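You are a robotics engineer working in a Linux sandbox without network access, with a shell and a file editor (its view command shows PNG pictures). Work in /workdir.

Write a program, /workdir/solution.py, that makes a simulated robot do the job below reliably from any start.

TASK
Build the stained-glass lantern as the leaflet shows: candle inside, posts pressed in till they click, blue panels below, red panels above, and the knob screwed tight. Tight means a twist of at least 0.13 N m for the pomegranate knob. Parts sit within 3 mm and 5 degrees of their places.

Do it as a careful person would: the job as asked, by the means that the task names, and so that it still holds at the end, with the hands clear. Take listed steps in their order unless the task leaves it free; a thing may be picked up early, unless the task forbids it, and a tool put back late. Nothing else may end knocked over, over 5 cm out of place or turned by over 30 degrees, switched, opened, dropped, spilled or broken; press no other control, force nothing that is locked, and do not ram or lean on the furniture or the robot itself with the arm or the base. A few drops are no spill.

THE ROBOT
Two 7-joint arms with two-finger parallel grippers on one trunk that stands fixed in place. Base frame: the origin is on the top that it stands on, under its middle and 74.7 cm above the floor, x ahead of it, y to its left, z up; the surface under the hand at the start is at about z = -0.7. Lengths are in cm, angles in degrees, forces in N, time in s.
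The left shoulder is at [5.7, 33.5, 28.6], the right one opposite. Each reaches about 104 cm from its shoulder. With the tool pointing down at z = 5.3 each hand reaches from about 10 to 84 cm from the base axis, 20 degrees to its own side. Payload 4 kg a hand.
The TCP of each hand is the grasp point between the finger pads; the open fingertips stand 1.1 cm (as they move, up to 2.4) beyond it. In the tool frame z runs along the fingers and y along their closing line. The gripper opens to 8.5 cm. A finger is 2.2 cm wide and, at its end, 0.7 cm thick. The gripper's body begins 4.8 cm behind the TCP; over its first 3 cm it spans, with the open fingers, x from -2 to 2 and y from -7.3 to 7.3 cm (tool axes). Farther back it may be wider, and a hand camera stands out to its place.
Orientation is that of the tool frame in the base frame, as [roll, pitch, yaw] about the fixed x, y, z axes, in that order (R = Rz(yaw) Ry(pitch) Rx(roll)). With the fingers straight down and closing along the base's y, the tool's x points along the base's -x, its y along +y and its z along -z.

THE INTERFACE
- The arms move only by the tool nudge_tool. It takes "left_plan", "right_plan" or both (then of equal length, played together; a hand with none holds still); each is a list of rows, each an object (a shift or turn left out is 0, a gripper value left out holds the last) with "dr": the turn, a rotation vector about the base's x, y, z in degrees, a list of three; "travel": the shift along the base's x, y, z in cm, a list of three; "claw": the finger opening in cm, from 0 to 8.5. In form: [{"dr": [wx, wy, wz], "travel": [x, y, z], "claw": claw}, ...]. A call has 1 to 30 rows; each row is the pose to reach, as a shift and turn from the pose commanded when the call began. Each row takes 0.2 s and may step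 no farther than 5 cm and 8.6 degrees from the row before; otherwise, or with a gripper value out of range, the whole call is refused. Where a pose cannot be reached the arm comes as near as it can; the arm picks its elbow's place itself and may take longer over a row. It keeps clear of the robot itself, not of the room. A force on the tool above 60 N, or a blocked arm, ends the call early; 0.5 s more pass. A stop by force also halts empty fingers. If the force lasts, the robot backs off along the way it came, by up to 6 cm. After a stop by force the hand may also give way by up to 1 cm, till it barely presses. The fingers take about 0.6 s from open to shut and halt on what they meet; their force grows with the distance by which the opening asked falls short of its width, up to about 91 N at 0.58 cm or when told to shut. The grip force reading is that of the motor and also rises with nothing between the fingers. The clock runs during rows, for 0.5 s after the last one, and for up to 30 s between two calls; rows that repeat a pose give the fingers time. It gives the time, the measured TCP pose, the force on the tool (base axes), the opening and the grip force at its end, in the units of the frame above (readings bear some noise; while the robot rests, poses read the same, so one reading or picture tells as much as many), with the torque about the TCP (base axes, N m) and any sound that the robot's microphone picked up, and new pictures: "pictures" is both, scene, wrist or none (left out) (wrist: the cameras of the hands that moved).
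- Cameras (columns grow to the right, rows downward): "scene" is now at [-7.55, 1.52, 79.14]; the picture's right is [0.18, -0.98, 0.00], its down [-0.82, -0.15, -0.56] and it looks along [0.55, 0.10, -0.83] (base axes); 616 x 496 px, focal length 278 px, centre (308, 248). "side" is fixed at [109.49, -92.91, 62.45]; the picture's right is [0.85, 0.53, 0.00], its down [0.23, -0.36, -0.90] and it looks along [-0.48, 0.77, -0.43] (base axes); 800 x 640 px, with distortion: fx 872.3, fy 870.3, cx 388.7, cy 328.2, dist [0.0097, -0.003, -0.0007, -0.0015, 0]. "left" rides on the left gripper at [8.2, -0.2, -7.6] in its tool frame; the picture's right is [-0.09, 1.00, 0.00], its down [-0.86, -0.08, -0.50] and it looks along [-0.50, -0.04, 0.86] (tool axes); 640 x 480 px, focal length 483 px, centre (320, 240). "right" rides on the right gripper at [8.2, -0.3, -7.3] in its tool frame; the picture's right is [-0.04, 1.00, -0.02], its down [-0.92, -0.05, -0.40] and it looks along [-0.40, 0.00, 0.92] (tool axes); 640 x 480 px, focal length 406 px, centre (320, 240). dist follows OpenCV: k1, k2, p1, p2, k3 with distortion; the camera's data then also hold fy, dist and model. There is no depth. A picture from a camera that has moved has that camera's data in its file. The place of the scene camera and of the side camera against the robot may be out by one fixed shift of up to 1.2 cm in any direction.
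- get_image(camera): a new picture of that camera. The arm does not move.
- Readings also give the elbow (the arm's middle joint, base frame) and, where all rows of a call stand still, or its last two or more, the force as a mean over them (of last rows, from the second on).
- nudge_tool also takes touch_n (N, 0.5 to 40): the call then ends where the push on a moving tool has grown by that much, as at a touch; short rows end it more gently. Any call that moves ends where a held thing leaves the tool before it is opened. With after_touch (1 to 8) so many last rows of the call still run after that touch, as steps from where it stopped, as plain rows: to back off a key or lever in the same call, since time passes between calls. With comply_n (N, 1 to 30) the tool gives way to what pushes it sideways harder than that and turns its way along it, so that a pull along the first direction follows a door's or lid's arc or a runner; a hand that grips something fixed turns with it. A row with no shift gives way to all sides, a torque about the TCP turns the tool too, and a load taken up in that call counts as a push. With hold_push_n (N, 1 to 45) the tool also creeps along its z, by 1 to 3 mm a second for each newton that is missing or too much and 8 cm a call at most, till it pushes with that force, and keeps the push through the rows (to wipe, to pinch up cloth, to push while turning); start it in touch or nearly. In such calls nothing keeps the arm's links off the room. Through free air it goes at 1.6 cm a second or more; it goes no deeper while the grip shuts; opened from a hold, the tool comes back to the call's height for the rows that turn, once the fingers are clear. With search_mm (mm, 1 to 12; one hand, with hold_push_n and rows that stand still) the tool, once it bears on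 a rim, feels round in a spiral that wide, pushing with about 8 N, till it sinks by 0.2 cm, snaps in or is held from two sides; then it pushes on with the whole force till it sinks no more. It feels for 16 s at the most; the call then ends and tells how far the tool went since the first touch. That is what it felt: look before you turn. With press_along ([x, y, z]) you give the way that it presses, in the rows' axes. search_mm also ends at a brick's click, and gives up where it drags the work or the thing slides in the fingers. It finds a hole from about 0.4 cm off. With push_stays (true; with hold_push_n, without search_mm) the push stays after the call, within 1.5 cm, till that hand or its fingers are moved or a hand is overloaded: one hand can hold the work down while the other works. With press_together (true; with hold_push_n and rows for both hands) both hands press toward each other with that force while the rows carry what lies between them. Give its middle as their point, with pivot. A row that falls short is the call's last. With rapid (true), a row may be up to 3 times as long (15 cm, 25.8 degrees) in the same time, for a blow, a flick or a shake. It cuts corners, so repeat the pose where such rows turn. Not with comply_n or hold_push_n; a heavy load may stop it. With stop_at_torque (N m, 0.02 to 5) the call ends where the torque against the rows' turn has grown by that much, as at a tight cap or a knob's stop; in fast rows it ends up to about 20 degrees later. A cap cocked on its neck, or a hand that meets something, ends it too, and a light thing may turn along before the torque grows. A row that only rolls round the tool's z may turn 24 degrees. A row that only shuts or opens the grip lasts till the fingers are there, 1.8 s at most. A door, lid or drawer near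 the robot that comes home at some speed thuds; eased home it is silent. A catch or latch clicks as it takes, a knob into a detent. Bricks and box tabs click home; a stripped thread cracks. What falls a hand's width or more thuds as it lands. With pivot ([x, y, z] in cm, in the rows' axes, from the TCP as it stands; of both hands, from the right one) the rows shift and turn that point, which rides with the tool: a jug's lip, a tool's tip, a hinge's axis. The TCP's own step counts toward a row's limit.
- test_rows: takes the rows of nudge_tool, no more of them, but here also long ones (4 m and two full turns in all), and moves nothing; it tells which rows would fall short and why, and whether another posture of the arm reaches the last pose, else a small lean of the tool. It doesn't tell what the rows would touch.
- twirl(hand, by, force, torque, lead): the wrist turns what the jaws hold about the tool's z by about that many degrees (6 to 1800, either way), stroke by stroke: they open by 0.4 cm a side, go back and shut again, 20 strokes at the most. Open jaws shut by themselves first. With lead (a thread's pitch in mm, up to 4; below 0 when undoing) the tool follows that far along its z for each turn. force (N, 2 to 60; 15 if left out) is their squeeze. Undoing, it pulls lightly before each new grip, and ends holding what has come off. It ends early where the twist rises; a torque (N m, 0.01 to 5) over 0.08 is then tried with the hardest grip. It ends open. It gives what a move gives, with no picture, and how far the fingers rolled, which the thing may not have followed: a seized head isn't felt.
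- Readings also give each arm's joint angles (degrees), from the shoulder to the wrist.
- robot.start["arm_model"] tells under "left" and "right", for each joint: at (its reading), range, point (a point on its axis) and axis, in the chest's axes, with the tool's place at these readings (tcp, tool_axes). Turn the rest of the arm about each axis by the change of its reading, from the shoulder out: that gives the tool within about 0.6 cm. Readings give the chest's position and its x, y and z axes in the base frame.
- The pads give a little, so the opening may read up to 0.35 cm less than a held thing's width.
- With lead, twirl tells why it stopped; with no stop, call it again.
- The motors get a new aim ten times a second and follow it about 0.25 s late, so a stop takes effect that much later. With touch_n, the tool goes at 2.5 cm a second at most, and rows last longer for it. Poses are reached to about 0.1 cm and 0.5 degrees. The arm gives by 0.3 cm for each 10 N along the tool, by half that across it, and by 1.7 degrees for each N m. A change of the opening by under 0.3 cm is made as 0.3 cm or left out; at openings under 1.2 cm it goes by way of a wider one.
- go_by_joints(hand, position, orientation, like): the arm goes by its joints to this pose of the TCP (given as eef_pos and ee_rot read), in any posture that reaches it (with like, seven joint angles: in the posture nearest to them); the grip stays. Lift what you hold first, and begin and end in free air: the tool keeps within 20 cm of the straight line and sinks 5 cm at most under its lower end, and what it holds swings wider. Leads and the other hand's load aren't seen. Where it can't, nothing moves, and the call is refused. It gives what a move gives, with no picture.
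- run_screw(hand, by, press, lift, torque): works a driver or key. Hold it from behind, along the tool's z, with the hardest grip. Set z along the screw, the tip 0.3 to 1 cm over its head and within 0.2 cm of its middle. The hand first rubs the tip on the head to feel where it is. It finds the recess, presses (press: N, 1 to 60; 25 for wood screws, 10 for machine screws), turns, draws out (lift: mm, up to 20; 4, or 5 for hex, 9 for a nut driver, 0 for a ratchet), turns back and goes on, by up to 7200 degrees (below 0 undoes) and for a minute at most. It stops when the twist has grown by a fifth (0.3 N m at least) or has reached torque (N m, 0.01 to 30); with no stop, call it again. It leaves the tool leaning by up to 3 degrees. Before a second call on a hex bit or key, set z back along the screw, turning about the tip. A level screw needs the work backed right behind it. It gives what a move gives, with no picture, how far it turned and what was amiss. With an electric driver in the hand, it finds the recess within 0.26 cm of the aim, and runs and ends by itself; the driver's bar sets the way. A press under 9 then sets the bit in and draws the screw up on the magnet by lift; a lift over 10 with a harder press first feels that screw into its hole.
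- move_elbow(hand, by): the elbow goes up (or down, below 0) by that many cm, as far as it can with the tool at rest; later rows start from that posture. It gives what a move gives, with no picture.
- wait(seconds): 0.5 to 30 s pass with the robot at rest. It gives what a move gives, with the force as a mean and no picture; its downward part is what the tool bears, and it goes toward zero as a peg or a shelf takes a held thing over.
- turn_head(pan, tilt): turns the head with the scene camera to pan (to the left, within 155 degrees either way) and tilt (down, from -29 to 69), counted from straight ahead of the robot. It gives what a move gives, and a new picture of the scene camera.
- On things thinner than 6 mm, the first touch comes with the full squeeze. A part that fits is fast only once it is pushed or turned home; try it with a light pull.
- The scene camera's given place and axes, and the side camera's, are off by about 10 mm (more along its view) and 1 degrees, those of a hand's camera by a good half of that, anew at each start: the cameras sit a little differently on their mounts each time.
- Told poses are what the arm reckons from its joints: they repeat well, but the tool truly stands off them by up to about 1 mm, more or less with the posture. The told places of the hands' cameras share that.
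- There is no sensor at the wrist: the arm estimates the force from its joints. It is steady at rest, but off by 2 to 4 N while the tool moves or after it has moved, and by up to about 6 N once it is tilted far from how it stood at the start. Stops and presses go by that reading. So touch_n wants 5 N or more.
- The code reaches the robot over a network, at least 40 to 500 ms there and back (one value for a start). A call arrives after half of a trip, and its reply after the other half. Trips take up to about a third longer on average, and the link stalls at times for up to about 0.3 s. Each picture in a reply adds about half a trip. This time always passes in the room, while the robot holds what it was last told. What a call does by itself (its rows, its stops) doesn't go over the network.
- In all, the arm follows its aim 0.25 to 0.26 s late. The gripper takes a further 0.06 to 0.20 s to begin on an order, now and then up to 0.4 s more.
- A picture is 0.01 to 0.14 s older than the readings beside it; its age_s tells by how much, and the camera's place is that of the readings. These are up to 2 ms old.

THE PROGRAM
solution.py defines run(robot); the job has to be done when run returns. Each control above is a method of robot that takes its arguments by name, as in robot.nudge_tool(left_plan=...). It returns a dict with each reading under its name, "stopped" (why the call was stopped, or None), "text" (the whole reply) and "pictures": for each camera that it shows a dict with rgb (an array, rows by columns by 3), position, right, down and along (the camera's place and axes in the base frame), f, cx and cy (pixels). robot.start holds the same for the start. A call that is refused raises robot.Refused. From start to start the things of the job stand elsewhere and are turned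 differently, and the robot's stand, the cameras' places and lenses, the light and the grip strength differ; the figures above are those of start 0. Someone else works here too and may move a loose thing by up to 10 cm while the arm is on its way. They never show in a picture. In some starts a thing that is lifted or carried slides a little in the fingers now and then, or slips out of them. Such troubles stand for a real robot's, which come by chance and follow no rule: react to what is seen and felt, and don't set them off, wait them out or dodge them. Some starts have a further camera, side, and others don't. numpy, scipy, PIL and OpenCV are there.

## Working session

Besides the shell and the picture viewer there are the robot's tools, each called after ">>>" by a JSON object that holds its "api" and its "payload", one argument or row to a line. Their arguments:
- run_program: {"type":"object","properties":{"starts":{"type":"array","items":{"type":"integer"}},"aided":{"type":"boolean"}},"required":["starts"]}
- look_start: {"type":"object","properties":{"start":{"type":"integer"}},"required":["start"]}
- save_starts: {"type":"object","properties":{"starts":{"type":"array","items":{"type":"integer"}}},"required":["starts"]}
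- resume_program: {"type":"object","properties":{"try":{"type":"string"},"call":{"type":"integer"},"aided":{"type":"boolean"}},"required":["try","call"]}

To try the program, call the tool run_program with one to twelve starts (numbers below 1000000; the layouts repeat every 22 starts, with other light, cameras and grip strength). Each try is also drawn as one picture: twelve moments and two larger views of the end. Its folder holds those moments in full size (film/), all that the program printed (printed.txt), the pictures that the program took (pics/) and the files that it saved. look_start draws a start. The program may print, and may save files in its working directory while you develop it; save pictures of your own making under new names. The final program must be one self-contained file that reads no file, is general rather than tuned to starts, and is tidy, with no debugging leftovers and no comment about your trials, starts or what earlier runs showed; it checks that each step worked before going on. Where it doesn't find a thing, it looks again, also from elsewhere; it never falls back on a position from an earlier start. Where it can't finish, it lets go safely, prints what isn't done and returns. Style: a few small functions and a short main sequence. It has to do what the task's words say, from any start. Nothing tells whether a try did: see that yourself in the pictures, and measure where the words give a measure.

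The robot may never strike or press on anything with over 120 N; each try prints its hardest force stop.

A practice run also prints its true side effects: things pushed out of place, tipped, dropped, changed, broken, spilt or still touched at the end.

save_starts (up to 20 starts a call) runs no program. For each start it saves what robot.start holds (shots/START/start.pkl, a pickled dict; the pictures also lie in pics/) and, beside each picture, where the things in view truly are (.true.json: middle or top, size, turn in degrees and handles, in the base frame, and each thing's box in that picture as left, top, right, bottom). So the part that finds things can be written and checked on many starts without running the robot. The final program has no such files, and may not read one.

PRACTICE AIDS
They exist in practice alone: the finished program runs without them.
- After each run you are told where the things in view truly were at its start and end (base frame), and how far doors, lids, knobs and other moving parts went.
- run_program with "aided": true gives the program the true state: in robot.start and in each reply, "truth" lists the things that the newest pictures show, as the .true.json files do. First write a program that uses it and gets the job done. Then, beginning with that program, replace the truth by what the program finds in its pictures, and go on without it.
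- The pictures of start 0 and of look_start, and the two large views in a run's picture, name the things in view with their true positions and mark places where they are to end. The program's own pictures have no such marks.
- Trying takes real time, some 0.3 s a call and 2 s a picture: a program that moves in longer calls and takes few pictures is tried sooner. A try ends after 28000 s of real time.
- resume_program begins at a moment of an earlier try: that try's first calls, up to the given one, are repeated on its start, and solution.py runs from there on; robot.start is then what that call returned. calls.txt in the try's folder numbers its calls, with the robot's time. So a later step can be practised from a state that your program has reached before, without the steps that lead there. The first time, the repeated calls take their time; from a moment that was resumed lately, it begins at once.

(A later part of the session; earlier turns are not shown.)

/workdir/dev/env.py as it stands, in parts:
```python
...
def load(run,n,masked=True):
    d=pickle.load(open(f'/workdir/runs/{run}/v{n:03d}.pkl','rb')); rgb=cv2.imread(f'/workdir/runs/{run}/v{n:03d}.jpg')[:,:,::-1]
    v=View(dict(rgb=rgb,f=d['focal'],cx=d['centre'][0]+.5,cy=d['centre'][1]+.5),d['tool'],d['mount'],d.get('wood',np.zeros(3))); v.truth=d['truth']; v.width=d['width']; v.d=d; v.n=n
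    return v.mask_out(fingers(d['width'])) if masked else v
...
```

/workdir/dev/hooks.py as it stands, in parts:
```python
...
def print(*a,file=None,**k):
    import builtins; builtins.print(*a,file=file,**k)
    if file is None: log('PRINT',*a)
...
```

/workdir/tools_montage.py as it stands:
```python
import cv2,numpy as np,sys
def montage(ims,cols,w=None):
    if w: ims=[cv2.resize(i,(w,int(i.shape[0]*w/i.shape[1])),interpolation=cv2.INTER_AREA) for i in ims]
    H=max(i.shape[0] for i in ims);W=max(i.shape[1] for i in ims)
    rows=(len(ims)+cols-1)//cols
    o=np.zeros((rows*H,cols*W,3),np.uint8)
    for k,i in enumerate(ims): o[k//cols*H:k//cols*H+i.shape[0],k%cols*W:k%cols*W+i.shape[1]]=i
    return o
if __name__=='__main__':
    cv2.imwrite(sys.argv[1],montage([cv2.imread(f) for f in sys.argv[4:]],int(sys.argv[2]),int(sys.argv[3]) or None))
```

```bash
cd /workdir && cat src/60_plan.py
```

```text
# ---------------------------------------------------------------- planning a move

HOVER = 1.5  # how far above its seat's mouth a part is lined up
REACH = 60  # the greatest remoteness at which the lantern can be built
BACK = pose(-5 * UP)  # from a grasp to where its approach begins


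@dataclass
class Hold:
    """An arm holding a part that is at this pose, and how awkward that is."""
    arm: Arm
    grasp: Grasp
    pose: np.ndarray
    cost: float = 0.0

    @property
    def tool(self):
        return self.pose @ self.grasp.pose


@dataclass
class Plan:
    """Where a part is taken and where it is put, and on the way perhaps given and taken over."""
    start: Hold
    goal: Hold
    seated: bool = False
    meeting: tuple = ()
    sliding: bool = False


def strain(arm, T, hand, heights):
    """How awkward a tool pose is; infinite where it is out of reach or the hand would touch something."""
    if not all(arm.reaches(P) and heights.gap(heights.close, apply(P, hand)) > 0.02 for P in (T, T @ BACK)):
        return np.inf
    cramped = heights.gap(heights.roomy, apply(T, hand)) < 0.02
    return (arm.angles(T)[2] / 100) ** 2 + cramped + sum(not arm.reaches(raised(T, h), 1) for h in (0, 15))


def remoteness(arms, T):
    """How far a place is from the shoulders. The left arm's parts allow its hand to lean, so it reaches farther."""
    return max(norm((T[:3, 3] - arm.shoulder)[:2]) - 10 * (arm.name == "left") for arm in arms)


class Planner:
    """Finds the next move for one part."""

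    def __init__(self, arms, table, part):
        self.arms, self.table, self.part, self.kind, self.heights = arms, table, part, part.kind, table.heights(part)
        self.ways = [Hold(arm, grasp, part.pose, grasp.cost + 2 * i)
                     for i, arm in enumerate(arms) for grasp in self.kind.grasps]
        self.picks = self.holds(self.ways, [part.pose])
        if not self.picks and self.kind.name == "rail":  # a rail also turns to meet pads that come a little askew
            self.picks = self.holds(self.ways, [raised(part.pose, 0.25) @ pose(turn=(a, 0, 0)) for a in (10, -10)])
        self.takers = [way for way in self.ways if self.picks and self.kind.name in RIGHT_PARTS
                       and way.grasp.opening > way.grasp.width + 1]

    def holds(self, ways, poses, turns=()):
        """Those of the ways that can hold the part at one of the poses, the easiest first."""
        found = []
        for way in ways:
            options = [(P, strain(way.arm, P @ way.grasp.pose, way.grasp.hand, self.heights) + 3 * i / len(poses))
                       for i, T in enumerate(poses) for P in T @ (turns or self.kind.turns) if (P @ way.grasp.pose)[2, 2] < -0.5]
            T, cost = min(options, key=last, default=(None, np.inf))
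            found.append(Hold(way.arm, way.grasp, T, way.cost + cost))
        return sorted((hold for hold in found if hold.cost < np.inf), key=lambda hold: hold.cost)

    def carries(self, start, goal, seated=False):
        held, height = Thing(self.kind, inv(start.grasp.pose)), HOVER + seated * (self.kind.entry + HOVER)
        return start.arm.route(start.tool, raised(goal.tool, height), self.heights, start.grasp.width, held)

    def seat_holds(self, ways):
        """Holds at the free seat that is farthest away. The knob has to be held along its axis."""
        seats = self.table.free_seats(self.kind) or [self.table.base @ T for T in self.kind.seats]
        seat = max(seats, key=lambda T: norm(T[:3, 3] - self.ways[0].arm.shoulder))
        return self.holds([way for way in ways if self.kind.name != "knob" or way.grasp.pose[2, 2] < -0.999], [seat])

    def to_seat(self):
        if self.kind.name == "base":
            return self.to_building_site()
        for goal in self.seat_holds(self.picks):
            start = next(pick for pick in self.picks if pick.arm is goal.arm and pick.grasp is goal.grasp)
            if self.carries(start, goal, True):
                return Plan(start, goal, seated=True)

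    def to_building_site(self):
        """Takes the base to where both arms can work on it."""
        yaw = heading(self.part.pose[:3, 0])
        places = self.table.free_places(self.part, yaws=yaw + np.array([0, 12, -12, 24, -24]), step=2)
        places = [T for T in places if remoteness(self.arms, T) < REACH - 2]
        return self.to_table(places[:40])

    def to_table(self, places):
        for start in self.picks:
            for goal in self.holds([start], places):
                if self.carries(start, goal):
                    return Plan(start, goal)

    def meeting(self, giver, taker):
        """Two holds in the air, with each hand leaning to its own side and well clear of the other."""
        giver_hand = cKDTree(apply(giver.grasp.pose, giver.grasp.hand))
        for turn in self.kind.turns:
            G = turn @ taker.grasp.pose
            if giver_hand.query(apply(G, taker.grasp.hand), distance_upper_bound=2)[0].min() > 1.2:
                axes = [(0, -hold.arm.side, -1) for hold in (giver, taker)], [giver.grasp.pose[:3, 2], G[:3, 2]]
                R = pose(turn=Rotation.align_vectors(*axes)[0].as_rotvec(degrees=True))
                for T in (yawed(yaw, (44, 0, 32)) @ R for yaw in (0, -25, 25)):
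                    pair = Hold(giver.arm, giver.grasp, T), Hold(taker.arm, taker.grasp, T @ turn)
                    if all(strain(hold.arm, hold.tool, hold.grasp.hand, self.heights) < 2 for hold in pair):
                        return pair

    def by_other_hand(self, goals, seated):
        """The other hand takes the part over and brings it to one of these goals."""
        for start, goal in sorted(product(self.picks, goals), key=lambda pair: pair[0].cost + pair[1].cost):
            square = abs(start.grasp.pose[:3, 2] @ goal.grasp.pose[:3, 2]) < 0.5
            if start.arm is not goal.arm and square and (pair := self.meeting(start, goal)):
                if self.carries(start, pair[0]) and self.carries(pair[1], goal, seated):
                    return Plan(start, goal, seated, pair)

    def to_seat_by_other_hand(self):
        return self.by_other_hand(self.seat_holds(self.takers), True)

    def places_for(self, ways, *how):
        """Free places from which the part can be taken in one of these ways."""
        return list(islice((T for T in self.table.free_places(self.part, *how) if self.holds(ways, [T])), 60 * bool(ways)))

    def to_better_place(self):
        """Stands the part where it can be taken for its seat; failing that, lays it where it can be raised."""
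        ways = self.seat_holds(self.ways) if self.picks else []
        standing = self.places_for(ways[:3]) if self.kind.name != "post" else []
        if plan := self.to_table(standing) or self.by_other_hand(self.holds(self.takers, standing[:12]), False):
            return plan
        if self.kind.name in RIGHT_PARTS:
            return self.lay_down()
        slanting = [way for way in ways + self.holds(self.ways, standing[:30]) if -0.8 < way.grasp.pose[2, 2] < -0.6]
        return self.to_table(self.places_for(slanting[:8], FALLEN, range(0, 360, 45)))

    def lay_down(self):
        return self.to_table(self.table.free_places(self.part, FALLEN, (-120, -90, -60))[:60])

    def slid(self, direction):
        """The poses that a fallen panel goes through when it is slid along, up to where it would bump into something."""
        T, up = self.part.pose, np.sign(self.part.pose[2, 1])
        face = self.table.size * np.array(list(product(np.linspace(-4.1, 4.1, 30), [-0.235 * up], np.linspace(-3.1, 3.1, 24))))
        for _ in range(20):
            T = pose(0.5 * unit(direction * [1, 1, 0])) @ T
            if self.heights.gap(self.heights.close, apply(T, face)) < -0.35:
                return
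            height, normal = self.heights.bed(apply(T, face))
            T = placed(pose(turn=swing(up * T[:3, 1], normal)) @ T, (*T[:2, 3], height + 0.24))
            yield T

    def slide(self):
        """Slides a fallen panel with the fingertips to the nearest place around which it can be taken."""
        P = self.part.pose
        if "panel" not in self.kind.name or not self.part.fallen:
            return None
        tips = [yawed(heading(P[:3, 0]) + a, P[:3, 3] + (fingertip(1.5) + 0.6) * UP) @ DOWN for a in (90, -90)]
        starts = self.holds([Hold(arm, Grasp(inv(P) @ T, 1.5, 1.5, 0), P) for arm, T in product(self.arms, tips)], [P], [np.eye(4)])
        ways, options = [way for way in self.ways if way.grasp.cost < 5], []
        for direction in np.r_[P[:3, ::2].T, -P[:3, ::2].T]:
            good = [(i, T) for i, T in enumerate(self.slid(direction)) if self.holds(ways, [T])]
            options += [middle for first, middle, third in zip(good, good[1:], good[2:]) if third[0] - first[0] == 2]
        for (_, T), start in product(sorted(options, key=itemgetter(0)), starts):
            if self.holds([start], [placed(P, T[:3, 3])], [np.eye(4)]):
                return Plan(start, Hold(start.arm, start.grasp, T), sliding=True)

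    def out_of_the_way(self):
        return self.to_table(self.table.free_places(self.part)[:60]) or self.lay_down() or self.slide()
```

```bash
cd /workdir && cat src/70_job.py; cat dev/hooks.py
```

```text
# ---------------------------------------------------------------- the job

SEARCH = np.vstack([np.zeros((2, 3)), ring(0.12, 0, n=4), rect(0.13, 0.13, 0), ring(0.28, 0, n=4)])
PUSHES = {"candle": (15, 28, 40), "post": (18, 28, 40, 40), "frame": (15, 28), "roof": (15, 28), "knob": ()}
LEAD = 0.125  # the pitch of the knob's thread
TIGHT = 0.2  # N m that must be felt on the knob; this leaves room for the reading's error


class Builder:
    """Both arms at work."""

    def __init__(self, robot):
        self.robot, self.arms = robot, [Arm(robot, "left"), Arm(robot, "right")]
        for arm in self.arms:
            arm.unwind()
        (left, right), bases, sizes = zip(*map(calibrate, self.arms))
        self.table = Table(placed(bases[0], np.mean(bases, 0)[:3, 3]), np.mean(sizes), self.arms)
        self.table.take_stock(left, right)
        self.spot, self.shifts = self.table.base, cycle((5, 0, -3))

    def nearest_first(self, T):
        return sorted(self.arms, key=lambda arm: norm(T[:3, 3] - arm.shoulder))

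    def park(self, but=None):
        for arm in self.arms:
            if arm is not but and not arm.held and not near(arm.pose, arm.home, 1, 5):
                arm.travel(arm.home, self.table.heights())

    def go(self, arm, T, claw=None):
        self.park(but=arm)
        arm.travel(T, self.table.heights(), claw)

    # looking

    def views_from(self, arm, choices):
        """One picture for each list of tool poses, from the first of them that the hand can take."""
        views, heights, hand = [], self.table.heights(), hand_points(8.5)
        for poses in choices:
            for T in poses:
                clear = arm.reaches(T) and heights.gap(heights.roomy, apply(T, hand)) > 0.9
                if clear and arm.route(arm.pose, T, heights, 8.5, None):
                    self.go(arm, T, 8.5)
                    views.append(arm.look())
                    break
        return views

    def close_views(self, hold):
        """Pictures from both sides of a hold."""
        ways = list(product(((7, 0), (4.5, 0), (2, 0), (2, -15), (0, -25), (-2, -15)), (8, 12, 16)))
        return self.views_from(hold.arm, [[hold.tool @ pose((0, side * y, -back), (side * roll, 0, 0))
                                           for (y, roll), back in ways] for side in (1, -1)])

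    def inspect(self, part, hold):
        poses = [pose(d) @ part.pose for d in NUDGES + [BOARD * UP, -BOARD * UP]]
        if part.kind.name == "rail":
            poses += [T @ pose(turn=FALLEN) for T in poses]
        elif part.fallen:
            poses += [part.pose @ pose(d * UP, (a, 0, 0)) for d, a in product((-1.2, -0.6, 0, 0.6, 1.2), (-12, 0, 12))]
        seen, score = self.table.refit(part, self.close_views(hold), poses, (8, 6, 4, 3, 2))
        if score < 0.36:
            self.table.loose.remove(part)
            raise Trouble(f"the {part.kind.name} is not where it was")
        part.pose = seen.pose

    def sight(self, arm, T):
        """Sees, from two places near T, how the part sits in the hand and where the lantern stands."""
        held, views = arm.held, [arm.look_from(pose(aside) @ T) for aside in ((0.7, 0.8, 1.5), (0, 0, 0))]
        held.pose = slip(held, views) @ held.pose
        hidden = fingers(arm.width) + [apply(held.pose, piece) for piece in held.kind.shape.pieces]
        if not self.table.refit_lantern([view.mask_out(hidden) for view in views]):
            raise Trouble("the lantern is not where it was")

    def check_seat(self, part, hold, short):
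        """Sees that a part which was let go is in its place. Short is how far above it the hand felt it stop."""
        T, score = fit(self.table.screened(part, hold.pose), hold.pose, self.close_views(hold), (.03, .03, .3, .5, .5, .3))
        proud = apply(T - hold.pose, part.kind.shape.points)[:, 2].max()
        if score < 0.3 or proud > (0.28 if short > 0.28 else 0.5):
            raise Trouble(f"the {part.kind.name} does not sit in its place")
        self.table.build_in(part, hold.pose)

    def look_again(self):
        """Looks from all round at the place of a mishap and at that half of the table; if need be, at the other half."""
        arms = self.nearest_first(self.spot)
        overhead = [arms[0].over(z * UP, 180 + twist) for z, twist in product((30, 36, 42), (0, 60, -60))]
        around = self.views_from(arms[0], [pose((*self.spot[:2, 3], 0), lean) @ overhead for lean in ring(18, 0, n=6)])
        for arm in arms:
            self.park()
            arm.unwind()
            self.table.review(survey(arm, next(self.shifts)) + around)
            if all(self.table.missing(kind) <= 0 for kind in self.table.to_do()):
                break
        if len(self.table.built) == 1 and remoteness(self.arms, self.table.base) > REACH + 1:
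            self.table.loose.append(Thing(self.table.built.pop().kind, self.table.base))

    # handling

    def grasp(self, hold, part):
        """Closes in and grips. To hold a panel by its edges, the fingertips have to bear on what it lies on."""
        arm, grasp, kind = hold.arm, hold.grasp, part.kind
        by_edges = grasp.width > 6
        arm.move(hold.tool @ pose(0.45 * by_edges * UP), 0.3 if by_edges else 0.5, touch_n=7)
        if (inv(hold.tool) @ arm.pose)[2, 3] < -0.25 or not near(arm.pose, hold.tool, 0.7, 2):
            raise Trouble(f"the hand met something on its way to the {kind.name}")
        if by_edges:
            arm.grip(grasp.width - 0.15)
        arm.grip(0)
        if abs(arm.width - grasp.width) > 0.3 or arm.reply[arm.name + "_gripper_force"] < 10:
            raise Trouble(f"the hand missed the {kind.name}")
        # The pads centre and square the part; along and across them it stays as it was.
        shift, turn = change(grasp.pose, inv(placed(hold.pose, part.pose[:3, 3])) @ arm.pose)
        closing = np.outer(grasp.pose[:3, 1], grasp.pose[:3, 1])
        T = placed(pose(turn=closing @ turn) @ grasp.pose, grasp.pose[:3, 3] + shift - closing @ shift)
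        arm.held = Thing(kind, inv(T))

    def pick(self, part, hold):
        self.go(hold.arm, hold.tool @ BACK, hold.grasp.opening)
        self.grasp(hold, part)
        self.table.loose.remove(part)
        hold.arm.move(raised(hold.arm.pose, 2.5), 0.9)

    def release(self, hold):
        hold.arm.held = None
        hold.arm.grip(hold.grasp.opening)
        hold.arm.move(hold.arm.pose @ BACK, 1.5)

    def hand_over(self, giver, taker):
        kind, afar = giver.arm.held.kind, taker.tool @ pose(-15 * UP)
        self.go(giver.arm, giver.pose @ inv(giver.arm.held.pose))
        self.go(taker.arm, afar, 8.5)
        views = [taker.arm.look_from(afar @ pose((0, y, 0))) for y in (4, -4)]
        shape = kind.shape.behind([(Shape(fingers(giver.arm.width)), inv(taker.pose) @ giver.arm.pose)])
        taker.pose = max((fit(shape, raised(taker.pose, -d), views, (.2, .2, .2, 1, 1, 1)) for d in (0, 0.5)), key=last)[0]
        taker.arm.move(afar, claw=taker.grasp.opening)
        self.grasp(taker, Thing(kind, taker.pose))
        self.release(giver)
        giver.arm.move(giver.arm.pose @ BACK @ BACK)

    def set_down(self, part, hold):
        T = hold.pose @ inv(hold.arm.held.pose)
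        self.go(hold.arm, raised(T, 2))
        hold.arm.lower(T, 2)
        self.release(hold)
        self.table.loose.insert(0, Thing(part.kind, hold.pose, part.redness))

    def slide(self, part, start, goal):
        arm = start.arm
        self.go(arm, raised(start.tool, 2), start.grasp.opening)
        arm.lower(raised(start.tool, -0.5), 2.5)
        arm.move(pose((goal.pose - start.pose)[:3, 3] * [1, 1, 0]) @ arm.pose, 0.25, hold_push_n=6)
        arm.move(arm.pose @ BACK, 1.5)
        part.pose = goal.pose

    def press(self, arm, T):
        """Pushes the held part toward T with growing force till it is home; gives the height left."""
        name = arm.held.kind.name
        for force in PUSHES.get(name, (12,)):
            if "snap" in arm.heard or name != "post" and (arm.pose - T)[2, 3] < 0.15:
                break
            arm.move(raised(arm.pose, -3.4), 0.15, touch_n=force)
        return (arm.pose - T)[2, 3]

    def insert(self, hold):
        """Lowers the part into its seat, trying a little to the side where it meets a rim; gives the height left."""
        arm, kind, seat = hold.arm, hold.arm.held.kind, inv(self.table.base) @ hold.pose
        inside = min(1.2, kind.entry - 0.35)

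        def tool(aside=(0, 0, 0)):
            return hold.pose @ pose(aside) @ inv(arm.held.pose)

        self.go(arm, raised(tool(), kind.entry + 2 * HOVER))
        arm.heard = ""
        for aside in SEARCH:
            self.sight(arm, raised(tool(), kind.entry + HOVER))
            hold.pose = self.table.base @ seat
            arm.move(raised(tool(aside), kind.entry + 0.7))
            short = arm.lower(tool(aside), kind.entry + 0.7)
            if short < (kind.entry + 0.15 if kind.name == "candle" else inside):  # it may be tight from the very mouth
                short = self.press(arm, tool(aside))
            if short < inside and (kind.name != "post" or "snap" in arm.heard):
                return short
            arm.move(raised(tool(aside), kind.entry + HOVER), 1)
        raise Trouble(f"the {kind.name} would not go in")

    def tighten(self, arm):
        """Twists the knob on, a little more each time, and tells whether the torque that it bore was enough."""
        for angle, depth in ((4, 0), (6, 0), (8, 0.1), (10, 0.1)):
            arm.grip(0)
            arm.follow([raised(arm.pose, -depth) @ yawed(min(a, angle)) for a in np.arange(0, angle + 1, 0.4)])
            loaded = arm.torque
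            arm.grip(4)
            if loaded - arm.torque > TIGHT:
                return True
        return False

    def screw_knob(self, hold, short):
        """Runs the knob down its thread, setting the hand back on its axis after each turn."""
        arm, T, roll = hold.arm, hold.pose @ inv(hold.arm.held.pose), hold.arm.joints[6]
        arm.held = None
        for _ in range(14):
            arm.read(self.robot.twirl(hand=arm.name, by=360, force=15, lead=10 * LEAD, torque=TIGHT))
            short, stopped = short - LEAD * arm.reply["fingers rolled"] / 360, arm.reply["stopped"]
            if arm.width < 1:
                break
            arm.roll_to(roll)
            arm.move(raised(T, max(short, -0.1)), 1)
            if (stopped or short < -0.3) and self.tighten(arm):
                return short
        raise Trouble("the knob did not come tight")

    def seat(self, part, hold):
        short = self.insert(hold)
        part.pose = raised(hold.pose, short)
        self.table.loose.append(part)
        if part.kind.name == "knob":
            short = self.screw_knob(hold, short)
        self.release(hold)
        self.check_seat(part, hold, short)

    def carry_out(self, part, plan):
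        """Follows a plan. After a mishap empty hands draw back, and a part that is still held is put down."""
        if plan.sliding:
            return self.slide(part, plan.start, plan.goal)
        try:
            self.pick(part, plan.start)
            if plan.meeting:
                self.hand_over(*plan.meeting)
            if plan.seated:
                self.seat(part, plan.goal)
            else:
                self.set_down(part, plan.goal)
        except Trouble:
            self.spot = plan.start.arm.pose
            holds = {hold.arm: hold for hold in (plan.goal, plan.start)}.values()
            for hold in sorted(holds, key=lambda hold: bool(hold.arm.held)):
                if not hold.arm.held:
                    self.release(hold)
                elif hold is plan.start:
                    self.set_down(part, hold)
                else:
                    for goal in Planner([hold.arm], self.table, part).holds([hold], self.table.free_places(part)[:60]):
                        self.set_down(part, goal)
            raise

    def let_go(self):
        """Lowers whatever is still held onto what is under it."""
        for arm in self.arms:
            if arm.held:
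                arm.held = None
                arm.move(raised(arm.pose, self.table.level - arm.pose[2, 3]), 0.5, touch_n=6)
                arm.grip(min(arm.width + 1.5, 8.5))
                arm.move(arm.pose @ BACK, 1.5)

    def next_move(self, parts):
        """A part and a plan: to seat one of these parts, to move one to a better place, or to clear one's neighbour."""
        planner = cache(lambda part: Planner(self.nearest_first(part.pose), self.table, part))
        methods = Planner.to_seat, Planner.to_seat_by_other_hand, Planner.to_better_place, Planner.slide
        for method, part in chain(product(methods, parts), zip(cycle([Planner.out_of_the_way]), self.table.neighbours(parts))):
            if plan := method(planner(part)):
                return part, plan
        for part in parts:  # they may have been seen wrongly
            self.spot = part.pose
            self.table.loose.remove(part)
        raise Trouble(f"no {self.table.to_do()[0].name} is found where a hand can take it")

    def advance(self, kind):
        """Makes one move toward seating a part of this kind."""
        parts = [part for part in self.table.loose if part.kind is kind]
        if kind.name == "base" and parts and remoteness(self.arms, parts[0].pose) < REACH:
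            self.table.base = parts[0].pose
            return self.table.build_in(parts[0], parts[0].pose)
        part, plan = self.next_move(parts)
        for arm in self.arms:
            if abs(arm.joints[2]) > 50:  # the upper arm winds itself up little by little
                arm.unwind()
        self.spot = part.pose
        self.inspect(part, plan.start)
        self.carry_out(*self.next_move([part] if part in parts else parts))

    def build(self):
        mishaps, unsure = 0, False
        for _ in range(60):
            try:
                if unsure:
                    self.look_again()
                if not self.table.to_do() or mishaps > 10:
                    break
                self.advance(self.table.to_do()[0])
                unsure = False
            except (Trouble, self.robot.Refused) as trouble:
                print("Looking again:", trouble)
                mishaps, unsure = mishaps + 1, mishaps < 10
                self.let_go()


def run(robot):
    builder = None
    try:
        builder = Builder(robot)
        builder.build()
        builder.park()
    except (Trouble, robot.Refused) as trouble:
        print("Stopped:", trouble)
    undone = [kind.name for kind in builder.table.to_do()] if builder else STEPS
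    print("Not done: " + ", ".join(undone) if undone else "The lantern is built.")




# ================= development hooks (not part of the final program)
import pickle, time, os, traceback
np.set_printoptions(precision=2,suppress=True,linewidth=200)
_LOG=open('log.txt','w'); _T0=time.time(); _N=[0]; _LOUD=[]
def log(*a): print('%3d %4.0f'%(_N[0],time.time()-_T0),*a,file=_LOG,flush=True)
def show(T): return '[%.2f %.2f %.2f] y%.1f t%.1f'%(*T[:3,3],heading(T[:3,0]),np.degrees(np.arccos(np.clip(abs(T[2,2]),-1,1))))
def dshow(A,B): s,t=change(A,B); return 'd%s r%s'%(s,t.round(1))
class _Robot:
    def __init__(s,r): s.r=r; s.start=r.start; s.Refused=r.Refused
    def __getattr__(s,k):
        def f(**kw):
            try: out=getattr(s.r,k)(**kw)
            except s.r.Refused as e: log('REFUSED',k,e); raise
            _N[0]+=1
            if k=='get_image':
                p=out['pictures'][kw['camera']]; cv2.imwrite('v%03d.jpg'%_N[0],p['rgb'][:,:,::-1],[1,96]); s.truth=out.get('truth')
            else:
                h=kw.get('hand') or ('left' if 'left_plan' in kw else 'right'); o={a:b for a,b in kw.items() if 'plan' not in a}
                if o or out['stopped'] or out.get('heard') or 'reach' in out['text'] or len(kw.get(h+'_plan',[]))==2 or _LOUD:
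                    extra=[l for l in out['text'].split('\n') if not l.startswith(('left_','right_','left joints','right joints','chest','head ','time_s'))]
                    log('   ',h[0],k if k!='nudge_tool' else '',o,out[h+'_eef_pos'],'F',out[h+'_wrist_force'],'M',out[h+'_moment'][2],'w',out[h+'_grip_width'],out[h+'_gripper_force'],' / '.join(extra).replace('the force on the tool changed by as much as was asked; the commanded pose now lies on the row\'s line, as far along as the tool got','touch').replace(' (left hand)','').replace(' (right hand)','')[:330])
            return out
        return f
_look=Arm.look
def _l(self):
    v=_look(self); v.n=_N[0]; pickle.dump(dict(tool=v.tool,mount=v.mount,wood=v.wood,focal=v.focal,centre=v.centre,width=self.width,held=self.held and (self.held.kind.name,self.held.pose),truth=self.robot.truth),open('v%03d.pkl'%v.n,'wb'))
    if self.held and self.robot.truth:
        k=self.held.kind; P=v.tool@self.held.pose; V=np.vstack(k.shape.pieces); c=apply(P,(V.max(0)+V.min(0))/2)
        x=min(self.robot.truth,key=lambda x:norm(x['centre']-c))
        if norm(x['centre']-c)<3: log('     true in hand',(x['centre']-c)@P[:3,:3],'tilt',x['tilt'])
    return v
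Arm.look=_l
def overlay(view,items,tag):
    z=2; im=cv2.resize((255*(view.image[:,:,::-1].clip(0,255)/255)**.7).astype('u1'),None,fx=z,fy=z,interpolation=cv2.INTER_CUBIC)
    for (shape,T),col in zip(items,[(0,255,0),(255,255,0),(0,0,255)]*9):
        M=inv(view.camera)@T
        for u in view.pixels(M,shape.points[shape.visible(inv(M)[:3,3])]):
            if abs(u).max()<1e4: cv2.circle(im,tuple(np.round((u+.5)*z-.5).astype(int)),1,col,-1)
    cv2.imwrite('o%03d_%s.jpg'%(view.n,tag.replace(' ','')),im)
_FITS=[]; _fit=fit
def fit(shape,T,views,*a,**k):
    r=_fit(shape,T,views,*a,**k); _FITS.append((shape,T,views,*r)); del _FITS[:-200]; return r
def report(tag):
    groups={}
    for f in _FITS: groups.setdefault(len(f[0].points),[]).append(f)
    per={}
    for g in groups.values():
        b=max(g,key=last); log('  fit',tag,'%.2f'%b[4],dshow(np.eye(4),inv(g[0][1])@b[3]),np.array(sorted(x[4] for x in g)[-2:-5:-1]) if len(g)>1 else '')
        for v in b[2]: per.setdefault(v.n,[v,[]])[1].append((b[0],b[3])); per[v.n][0]=v
    for v,items in per.values(): overlay(v,items,tag)
    _FITS.clear()
def wrap(cls,name,before=None,after=None):
    if not hasattr(cls,name): return
    f=getattr(cls,name)
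    def g(*a,**k):
        if before: before(*a,**k)
        try: r=f(*a,**k)
        except Trouble as e:
            log('  TROUBLE in',name,e)
            if after and 0<len(_FITS)<150: report(name)
            raise
        if after: after(r,*a,**k)
        return r
    setattr(cls,name,g)
for _n in ('inspect','sight','check_seat','hand_over'): wrap(Builder,_n,lambda *a,**k:_FITS.clear(),lambda r,*a,_n=_n,**k:report(_n))
def _plan(b,part,p):
    log('  plan',p.start.arm.name,part.kind.name,('SEAT' if p.seated else 'SLIDE' if p.sliding else 'RELAY')+' HANDOVER'*bool(p.meeting),'grasp',show(p.start.grasp.pose),'open %.1f'%p.start.grasp.opening,'from',show(p.start.pose),'to',show(p.goal.pose))
wrap(Builder,'carry_out',_plan)
wrap(Builder,'tighten',lambda *a:_LOUD.append(1),lambda r,*a:(log('  TORQUE',r),_LOUD.clear()))
def _upd(r,t,views,*a,**k):
    log('  review',[v.n for v in views],'missing',{n:t.missing(k) for n,k in t.kinds.items() if t.missing(k)>0},'base',show(t.base),[(x.kind.name,show(x.pose)) for x in t.loose if x not in t._old] if t._old else '')
wrap(Table,'review',lambda t,*a,**k:setattr(t,'_old',list(t.loose)),_upd)
_lower=Arm.lower
def _low(a,T,h,*x,**k):
    r=_lower(a,T,h,*x,**k); log('   left',(a.pose-T)[:3,3],'of %.1f'%h); return r
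Arm.lower=_low
def print(*a,file=None,**k):
    import builtins; builtins.print(*a,file=file,**k)
    if file is None: log('PRINT',*a)
def state(b):
    t=b.table; P=lambda L:[(x.kind.name,x.pose,x.redness) for x in L]
    return dict(base=t.base,size=t.size,level=t.level,built=P(t.built),loose=P(t.loose),fixtures=P(t.fixtures),n=_N[0],
        arms=[{k:v for k,v in vars(a).items() if k not in ('robot','reply','held')} for a in b.arms])
def _inst(b,name,*a): pickle.dump(state(b),open('s%03d.pkl'%_N[0],'wb')); log('ADVANCE',name.name,*[np.round(a.joints).astype(int) for a in b.arms])
wrap(Builder,'advance',_inst)
wrap(Builder,'__init__',None,lambda r,b,*a:log('stock',len(b.table.loose),len(b.table.fixtures),'base',show(b.table.base),'size %.3f'%state(b)['size']))
def restore(b,robot,s):
    b.robot=robot; b.arms=[]
    for d in s['arms']:
        a=Arm.__new__(Arm); vars(a).update(d); a.robot=robot; a.held=None; a.read(robot.start); b.arms.append(a)
    t=b.table=Table(s['base'],s['size'],[]); t.level=s['level']
    for k in ('built','loose','fixtures'): setattr(t,k,[Thing(t.kinds[n],*T) for n,*T in s[k]])
    _N[0]=s['n']; b.spot,b.shifts=t.base,cycle((5,0,-3))
def resumed(b): b.build(); b.park(); print('to do',[k.name for k in b.table.to_do()])
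_run=run
def run(robot):
    cv2.setNumThreads(1)
    robot=_Robot(robot)
    try:
        if 'RESUME' in globals():
            b=Builder.__new__(Builder); s=pickle.load(open(RESUME,'rb'))
            if 'left_eef_pos' not in robot.start: robot.start=robot.r.wait(seconds=.5); s['n']+=1
            restore(b,robot,s); resumed(b)
        else: _run(robot)
    except Exception: print(traceback.format_exc()[-400:])
    print('calls',_N[0],'wall %.0f'%(time.time()-_T0))
```

```bash
cd /workdir && sed -n '/^191 /,/^247 /p' runs/026_start59/log.txt | cut -c1-300 | head -50; echo ....; sed -n '/^289 /,/^345 /p' runs/026_start59/log.txt | cut -c1-300 | head -40; ls runs/026_start59/film; cat dev/m.py; cat dev/env.py; cat dev/rev.py
```

```text
191  789   fit inspect 0.85 d[-0.01  0.04  0.05] r[ 0.  -0.1  0.2] [0.85 0.85 0.85]
191  790   plan right blue panel SEAT grasp [0.00 0.00 4.59] y180.0 t0.0 open 2.5 from [65.72 -42.87 3.89] y-94.7 t0.0 to [51.99 -9.50 6.08] y-101.0 t0.0
193  795     r  {'touch_n': 7} [65.71, -42.92, 8.49] F [1.1, -0.7, 0.4] M 0.13 w 2.57 0.0 
194  797     r  {} [65.72, -42.92, 8.51] F [1.2, -0.7, 0.4] M 0.12 w 0.48 49.3 
196  804     r  {} [56.15, -19.77, 28.62] F [0.9, 0.0, -1.0] M 0.12 w 0.0 41.8 heard: thud / stopped in row 12: the held thing left the tool; the commanded pose is now the measured one
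197  805     r  {} [56.13, -19.75, 28.63] F [0.1, 0.4, -1.0] M 0.1 w 2.47 0.1 
198  807   TROUBLE in carry_out a part slipped from the right hand
198  807   TROUBLE in advance a part slipped from the right hand
198  807 PRINT Looking again: a part slipped from the right hand
215  843     r go_by_joints {'hand': 'right', 'position': [34.0, -50.0, 40.0], 'orientation': [180.0, 0.0, 10.000000000000002], 'like': [-32, 1, 0, 89, 0, 90, 42]} [34.02, -49.96, 40.01] F [1.7, 1.2, -0.9] M 0.14 w 8.52 0.0 
239 1008   review [217, 219, 221, 223, 225, 227, 229, 231, 233, 235, 237, 239, 200, 202, 204, 206, 208, 210] missing {} base [46.87 -8.40 -0.33] y79.2 t0.0 [('red panel', '[49.07 -26.43 1.69] y85.9 t72.1'), ('blue panel', '[57.21 -29.60 2.17] y84.8 t64.8'), ('blue panel', '[64.27 12.22 4.36] y107.8 
239 1008 ADVANCE blue panel [ 0  1 33 89  0 90 42] [  9 -19 -53 109  10  69 -62]
243 1038     r go_by_joints {'hand': 'right', 'position': [34.0, -50.0, 40.0], 'orientation': [180.0, 0.0, 10.000000000000002], 'like': [-32, 1, 0, 89, 0, 90, 42]} [33.96, -50.0, 39.97] F [1.1, -0.3, -0.1] M 0.14 w 8.52 0.0 
247 1046   fit inspect 0.81 d[-0.02 -0.04  0.09] r[ 0.  -0.1 -0. ] [0.81 0.81 0.81]
....
00_0s.png
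01_47s.png
02_100s.png
03_178s.png
04_317s.png
05_496s.png
06_707s.png
07_1027s.png
08_1275s.png
09_1570s.png
10_1862s.png
11_2198s.png
import sys,cv2,numpy as np
# usage: m.py cols width crop files...
cols=int(sys.argv[1]); w=int(sys.argv[2]); crop=eval(sys.argv[3]); ims=[]
for f in sys.argv[4:]:
    im=cv2.imread(f)
    if crop: H,W=im.shape[:2]; im=im[int(crop[1]*H):int(crop[3]*H),int(crop[0]*W):int(crop[2]*W)]
    im=cv2.resize(im,(w,int(w*im.shape[0]/im.shape[1])),interpolation=cv2.INTER_AREA); ims.append(im)
h=max(i.shape[0] for i in ims); ims=[cv2.copyMakeBorder(i,0,h-i.shape[0],0,0,0) for i in ims]
while len(ims)%cols: ims.append(ims[0]*0)
cv2.imwrite('/tmp/m.png',np.vstack([np.hstack(ims[i:i+cols]) for i in range(0,len(ims),cols)]))
import sys,glob,pickle,time,os
sys.path[:0]=['/workdir']
from tools_montage import montage
for _f in sorted(glob.glob('/workdir/src/[0-9]*.py')): exec(compile(open(_f).read(),_f,'exec'))
np.set_printoptions(precision=3,suppress=True,linewidth=160)
def canvas(view,z=2,gain=1.3):
    im=(255*(view.image[:,:,::-1].clip(0,255)/255)**(1/gain)).astype('u1')
    return cv2.resize(im,None,fx=z,fy=z,interpolation=cv2.INTER_CUBIC)
def draw(view,shape,T,im=None,z=2,col=(0,255,0),M=None):
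    if im is None: im=canvas(view,z)
    if M is None: M=inv(view.camera)@T
    for u in view.pixels(M,shape.points[shape.visible(inv(M)[:3,3])]):
        u=np.round((u+.5)*z-.5).astype(int)
        if abs(u).max()<1e4: cv2.circle(im,tuple(u),1 if z>2 else 0,col,-1)
    return im
def crop(view,shape,T,size=600,margin=12):
    u=view.pixels(inv(view.camera)@T,shape.points); u=u.clip([0,0],[640,480]); c=(u.max(0)+u.min(0))/2; h=(u.max(0)-u.min(0)).max()/2+margin
    z=size/(2*h); im=draw(view,shape,T,z=z); im=cv2.copyMakeBorder(im,size,size,size,size,0)
    x,y=((c-h)*z).astype(int)+size
    return im[y:y+size,x:x+size]
def oldview(f,fix,w=8.53):
    p=pickle.load(open(f,'rb')); tool=np.eye(4); tool[:3,:3]=p['R']; tool[:3,3]=p['p']
    return View(p,tool,inv(tool)@camera_pose(p)@fix,w)
def show(T): return '[%.2f %.2f %.2f] yaw %.1f tilt %.1f'%(*T[:3,3],heading(T[:3,0]),np.degrees(np.arccos(np.clip(T[2,2],-1,1))))

def load(run,n,masked=True):
    d=pickle.load(open(f'/workdir/runs/{run}/v{n:03d}.pkl','rb')); rgb=cv2.imread(f'/workdir/runs/{run}/v{n:03d}.jpg')[:,:,::-1]
    v=View(dict(rgb=rgb,f=d['focal'],cx=d['centre'][0]+.5,cy=d['centre'][1]+.5),d['tool'],d['mount'],d.get('wood',np.zeros(3))); v.truth=d['truth']; v.width=d['width']; v.d=d; v.n=n
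    return v.mask_out(fingers(d['width'])) if masked else v
def dshow(A,B): s,t=change(A,B); return 'd%s r%s'%(s.round(3),t.round(2))
def table_of(run,n):
    s=pickle.load(open(f'/workdir/runs/{run}/s{n:03d}.pkl','rb')); t=Table(s['base'],s['size'],[]); t.level=s['level']
    for k in ('built','loose','fixtures'): setattr(t,k,[Thing(t.kinds[n],*T) for n,*T in s[k]])
    t.s=s; return t
# rev.py run state views... : replays Table.review on saved views
import sys; sys.path.insert(0,"dev")
from env import *
R=sys.argv[1]; t=table_of(R,int(sys.argv[2])); _j=Table.refit; L=[]
def j(t,g,v):
    o=_j(t,g,v); L.append(o); return o
Table.refit=j
for rng in sys.argv[3:]:
    a,b=map(int,rng.split('-')); V=[load(R,n) for n in range(a,b+1) if os.path.exists(f'runs/{R}/v{n:03d}.pkl')]
    old=list(t.loose); L.clear(); t0=time.time(); t.review(V); print(rng,'%.0fs'%(time.time()-t0),len(L),'missing',{n:t.missing(k) for n,k in t.kinds.items() if t.missing(k)>0},'built',len(t.built))
    print('  gone',[(p.kind.name,p.pose[:2,3].round()) for p in old if p not in t.loose])
    for p,s in L:
        if p in t.loose: print('  new',p.kind.name,show(p.pose),'%.2f'%s)
    for p,s in sorted([x for x in L if not t.taken(x[0])],key=last)[-3:]: print('  not',p.kind.name,show(p.pose),'%.2f'%s)
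pickle.dump([(p.kind.name,p.pose,p.redness) for p in t.loose],open('tmp/rev.pkl','wb'))
pickle.dump([(p.kind.name,p.pose,p.redness) for p in t.fixtures],open('tmp/revf.pkl','wb')); print([show(b.pose) for b in t.boards()],show(t.base))
```

View /workdir/runs/026_start59/film.png

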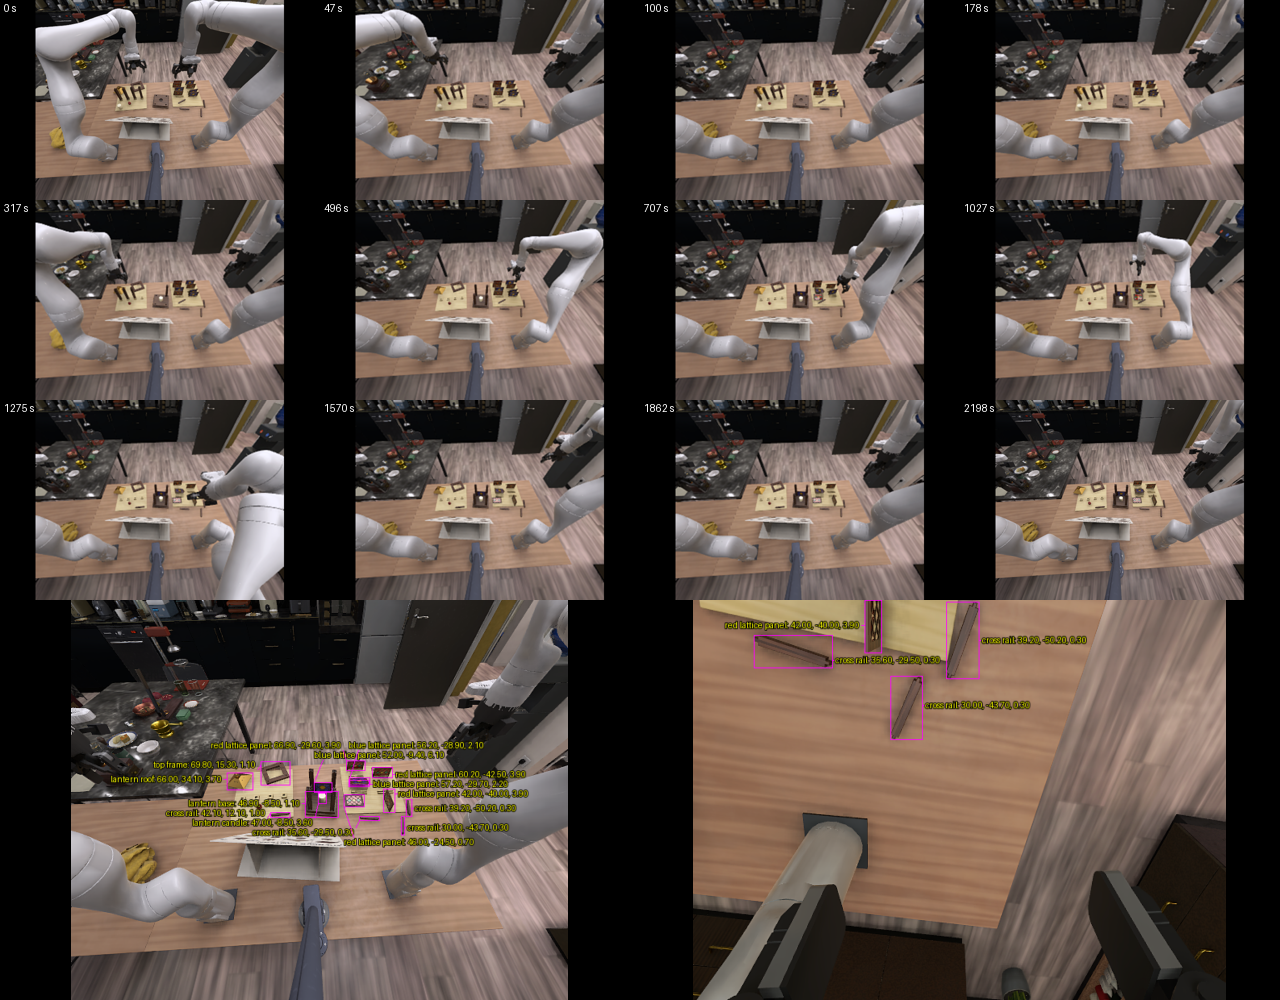

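```bash
cd /workdir && export OMP_NUM_THREADS=1 OPENBLAS_NUM_THREADS=1; python dev/m.py 3 520 None runs/026_start59/v{200,202,204,206,208,210}.jpg; python - <<'E'
import pickle
for n in (191,200,202,204,206,208,210,219,221,227,229):
    try: d=pickle.load(open(f'/workdir/runs/026_start59/v{n}.pkl','rb'))
    except Exception as e: print(n,e); continue
    if n in (191,200,206):
        print(n)
        for x in d['truth']:
            if 'panel' in x['name']: print('  ',x['name'],x['centre'],{k:v for k,v in x.items() if k in ('tilt','yaw','turn','size')})
E
sed -n 194,199p runs/026_start59/calls.txt | cut -c1-900
```

```text
191
   blue lattice panel [49.2, -41.6, 3.9] {'size': [9.2, 0.5, 6.9], 'yaw': -95.0, 'tilt': 0}
   red lattice panel [60.2, -42.5, 3.9] {'size': [9.2, 0.5, 6.9], 'yaw': -95.0, 'tilt': 0}
   blue lattice panel [65.8, -43.0, 3.9] {'size': [9.2, 0.5, 6.9], 'yaw': -95.0, 'tilt': 0}
   red lattice panel [63.4, -27.9, 3.9] {'size': [9.2, 0.5, 6.9], 'yaw': -99.0, 'tilt': 0}
   blue lattice panel [57.1, -29.0, 3.9] {'size': [9.2, 0.5, 6.9], 'yaw': -92.0, 'tilt': 0}
   red lattice panel [52.5, -26.8, 3.9] {'size': [9.2, 0.5, 6.9], 'yaw': -100.0, 'tilt': 0}
   blue lattice panel [52.4, -42.1, 3.9] {'size': [9.2, 0.5, 6.9], 'yaw': -83.0, 'tilt': 0}
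   red lattice panel [66.9, -29.5, 3.9] {'size': [9.2, 0.5, 6.9], 'yaw': -95.0, 'tilt': 0}
200
   blue lattice panel [49.2, -41.6, 3.9] {'size': [9.2, 0.5, 6.9], 'yaw': -95.0, 'tilt': 0}
   red lattice panel [60.2, -42.5, 3.9] {'size': [9.2, 0.5, 6.9], 'yaw': -95.0, 'tilt': 0}
   blue lattice panel [57.2, -29.7, 2.2] {'size': [9.2, 0.5, 6.9], 'yaw': -95.0, 'tilt': 66}
   red lattice panel [63.4, -27.9, 3.9] {'size': [9.2, 0.5, 6.9], 'yaw': -99.0, 'tilt': 0}
   blue lattice panel [56.2, -28.9, 2.1] {'size': [9.2, 0.5, 6.9], 'yaw': -96.0, 'tilt': 66}
   red lattice panel [49.1, -26.5, 1.7] {'size': [9.2, 0.5, 6.9], 'yaw': -94.0, 'tilt': 108}
   blue lattice panel [52.4, -42.1, 3.9] {'size': [9.2, 0.5, 6.9], 'yaw': -83.0, 'tilt': 0}
   red lattice panel [66.9, -29.5, 3.9] {'size': [9.2, 0.5, 6.9], 'yaw': -95.0, 'tilt': 0}
206
   blue lattice panel [49.2, -41.6, 3.9] {'size': [9.2, 0.5, 6.9], 'yaw': -95.0, 'tilt': 0}
   red lattice panel [60.2, -42.5, 3.9] {'size': [9.2, 0.5, 6.9], 'yaw': -95.0, 'tilt': 0}
   blue lattice panel [57.2, -29.7, 2.2] {'size': [9.2, 0.5, 6.9], 'yaw': -95.0, 'tilt': 66}
   red lattice panel [63.4, -27.9, 3.9] {'size': [9.2, 0.5, 6.9], 'yaw': -99.0, 'tilt': 0}
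   blue lattice panel [56.2, -28.9, 2.1] {'size': [9.2, 0.5, 6.9], 'yaw': -96.0, 'tilt': 66}
   red lattice panel [49.1, -26.5, 1.7] {'size': [9.2, 0.5, 6.9], 'yaw': -94.0, 'tilt': 108}
   blue lattice panel [52.4, -42.1, 3.9] {'size': [9.2, 0.5, 6.9], 'yaw': -83.0, 'tilt': 0}
   red lattice panel [66.9, -29.5, 3.9] {'size': [9.2, 0.5, 6.9], 'yaw': -95.0, 'tilt': 0}
194 505.9 s nudge_tool
195 508.0 s nudge_tool
196 511.3 s nudge_tool
197 513.1 s nudge_tool
198 515.4 s nudge_tool
199 520.1 s nudge_tool
```

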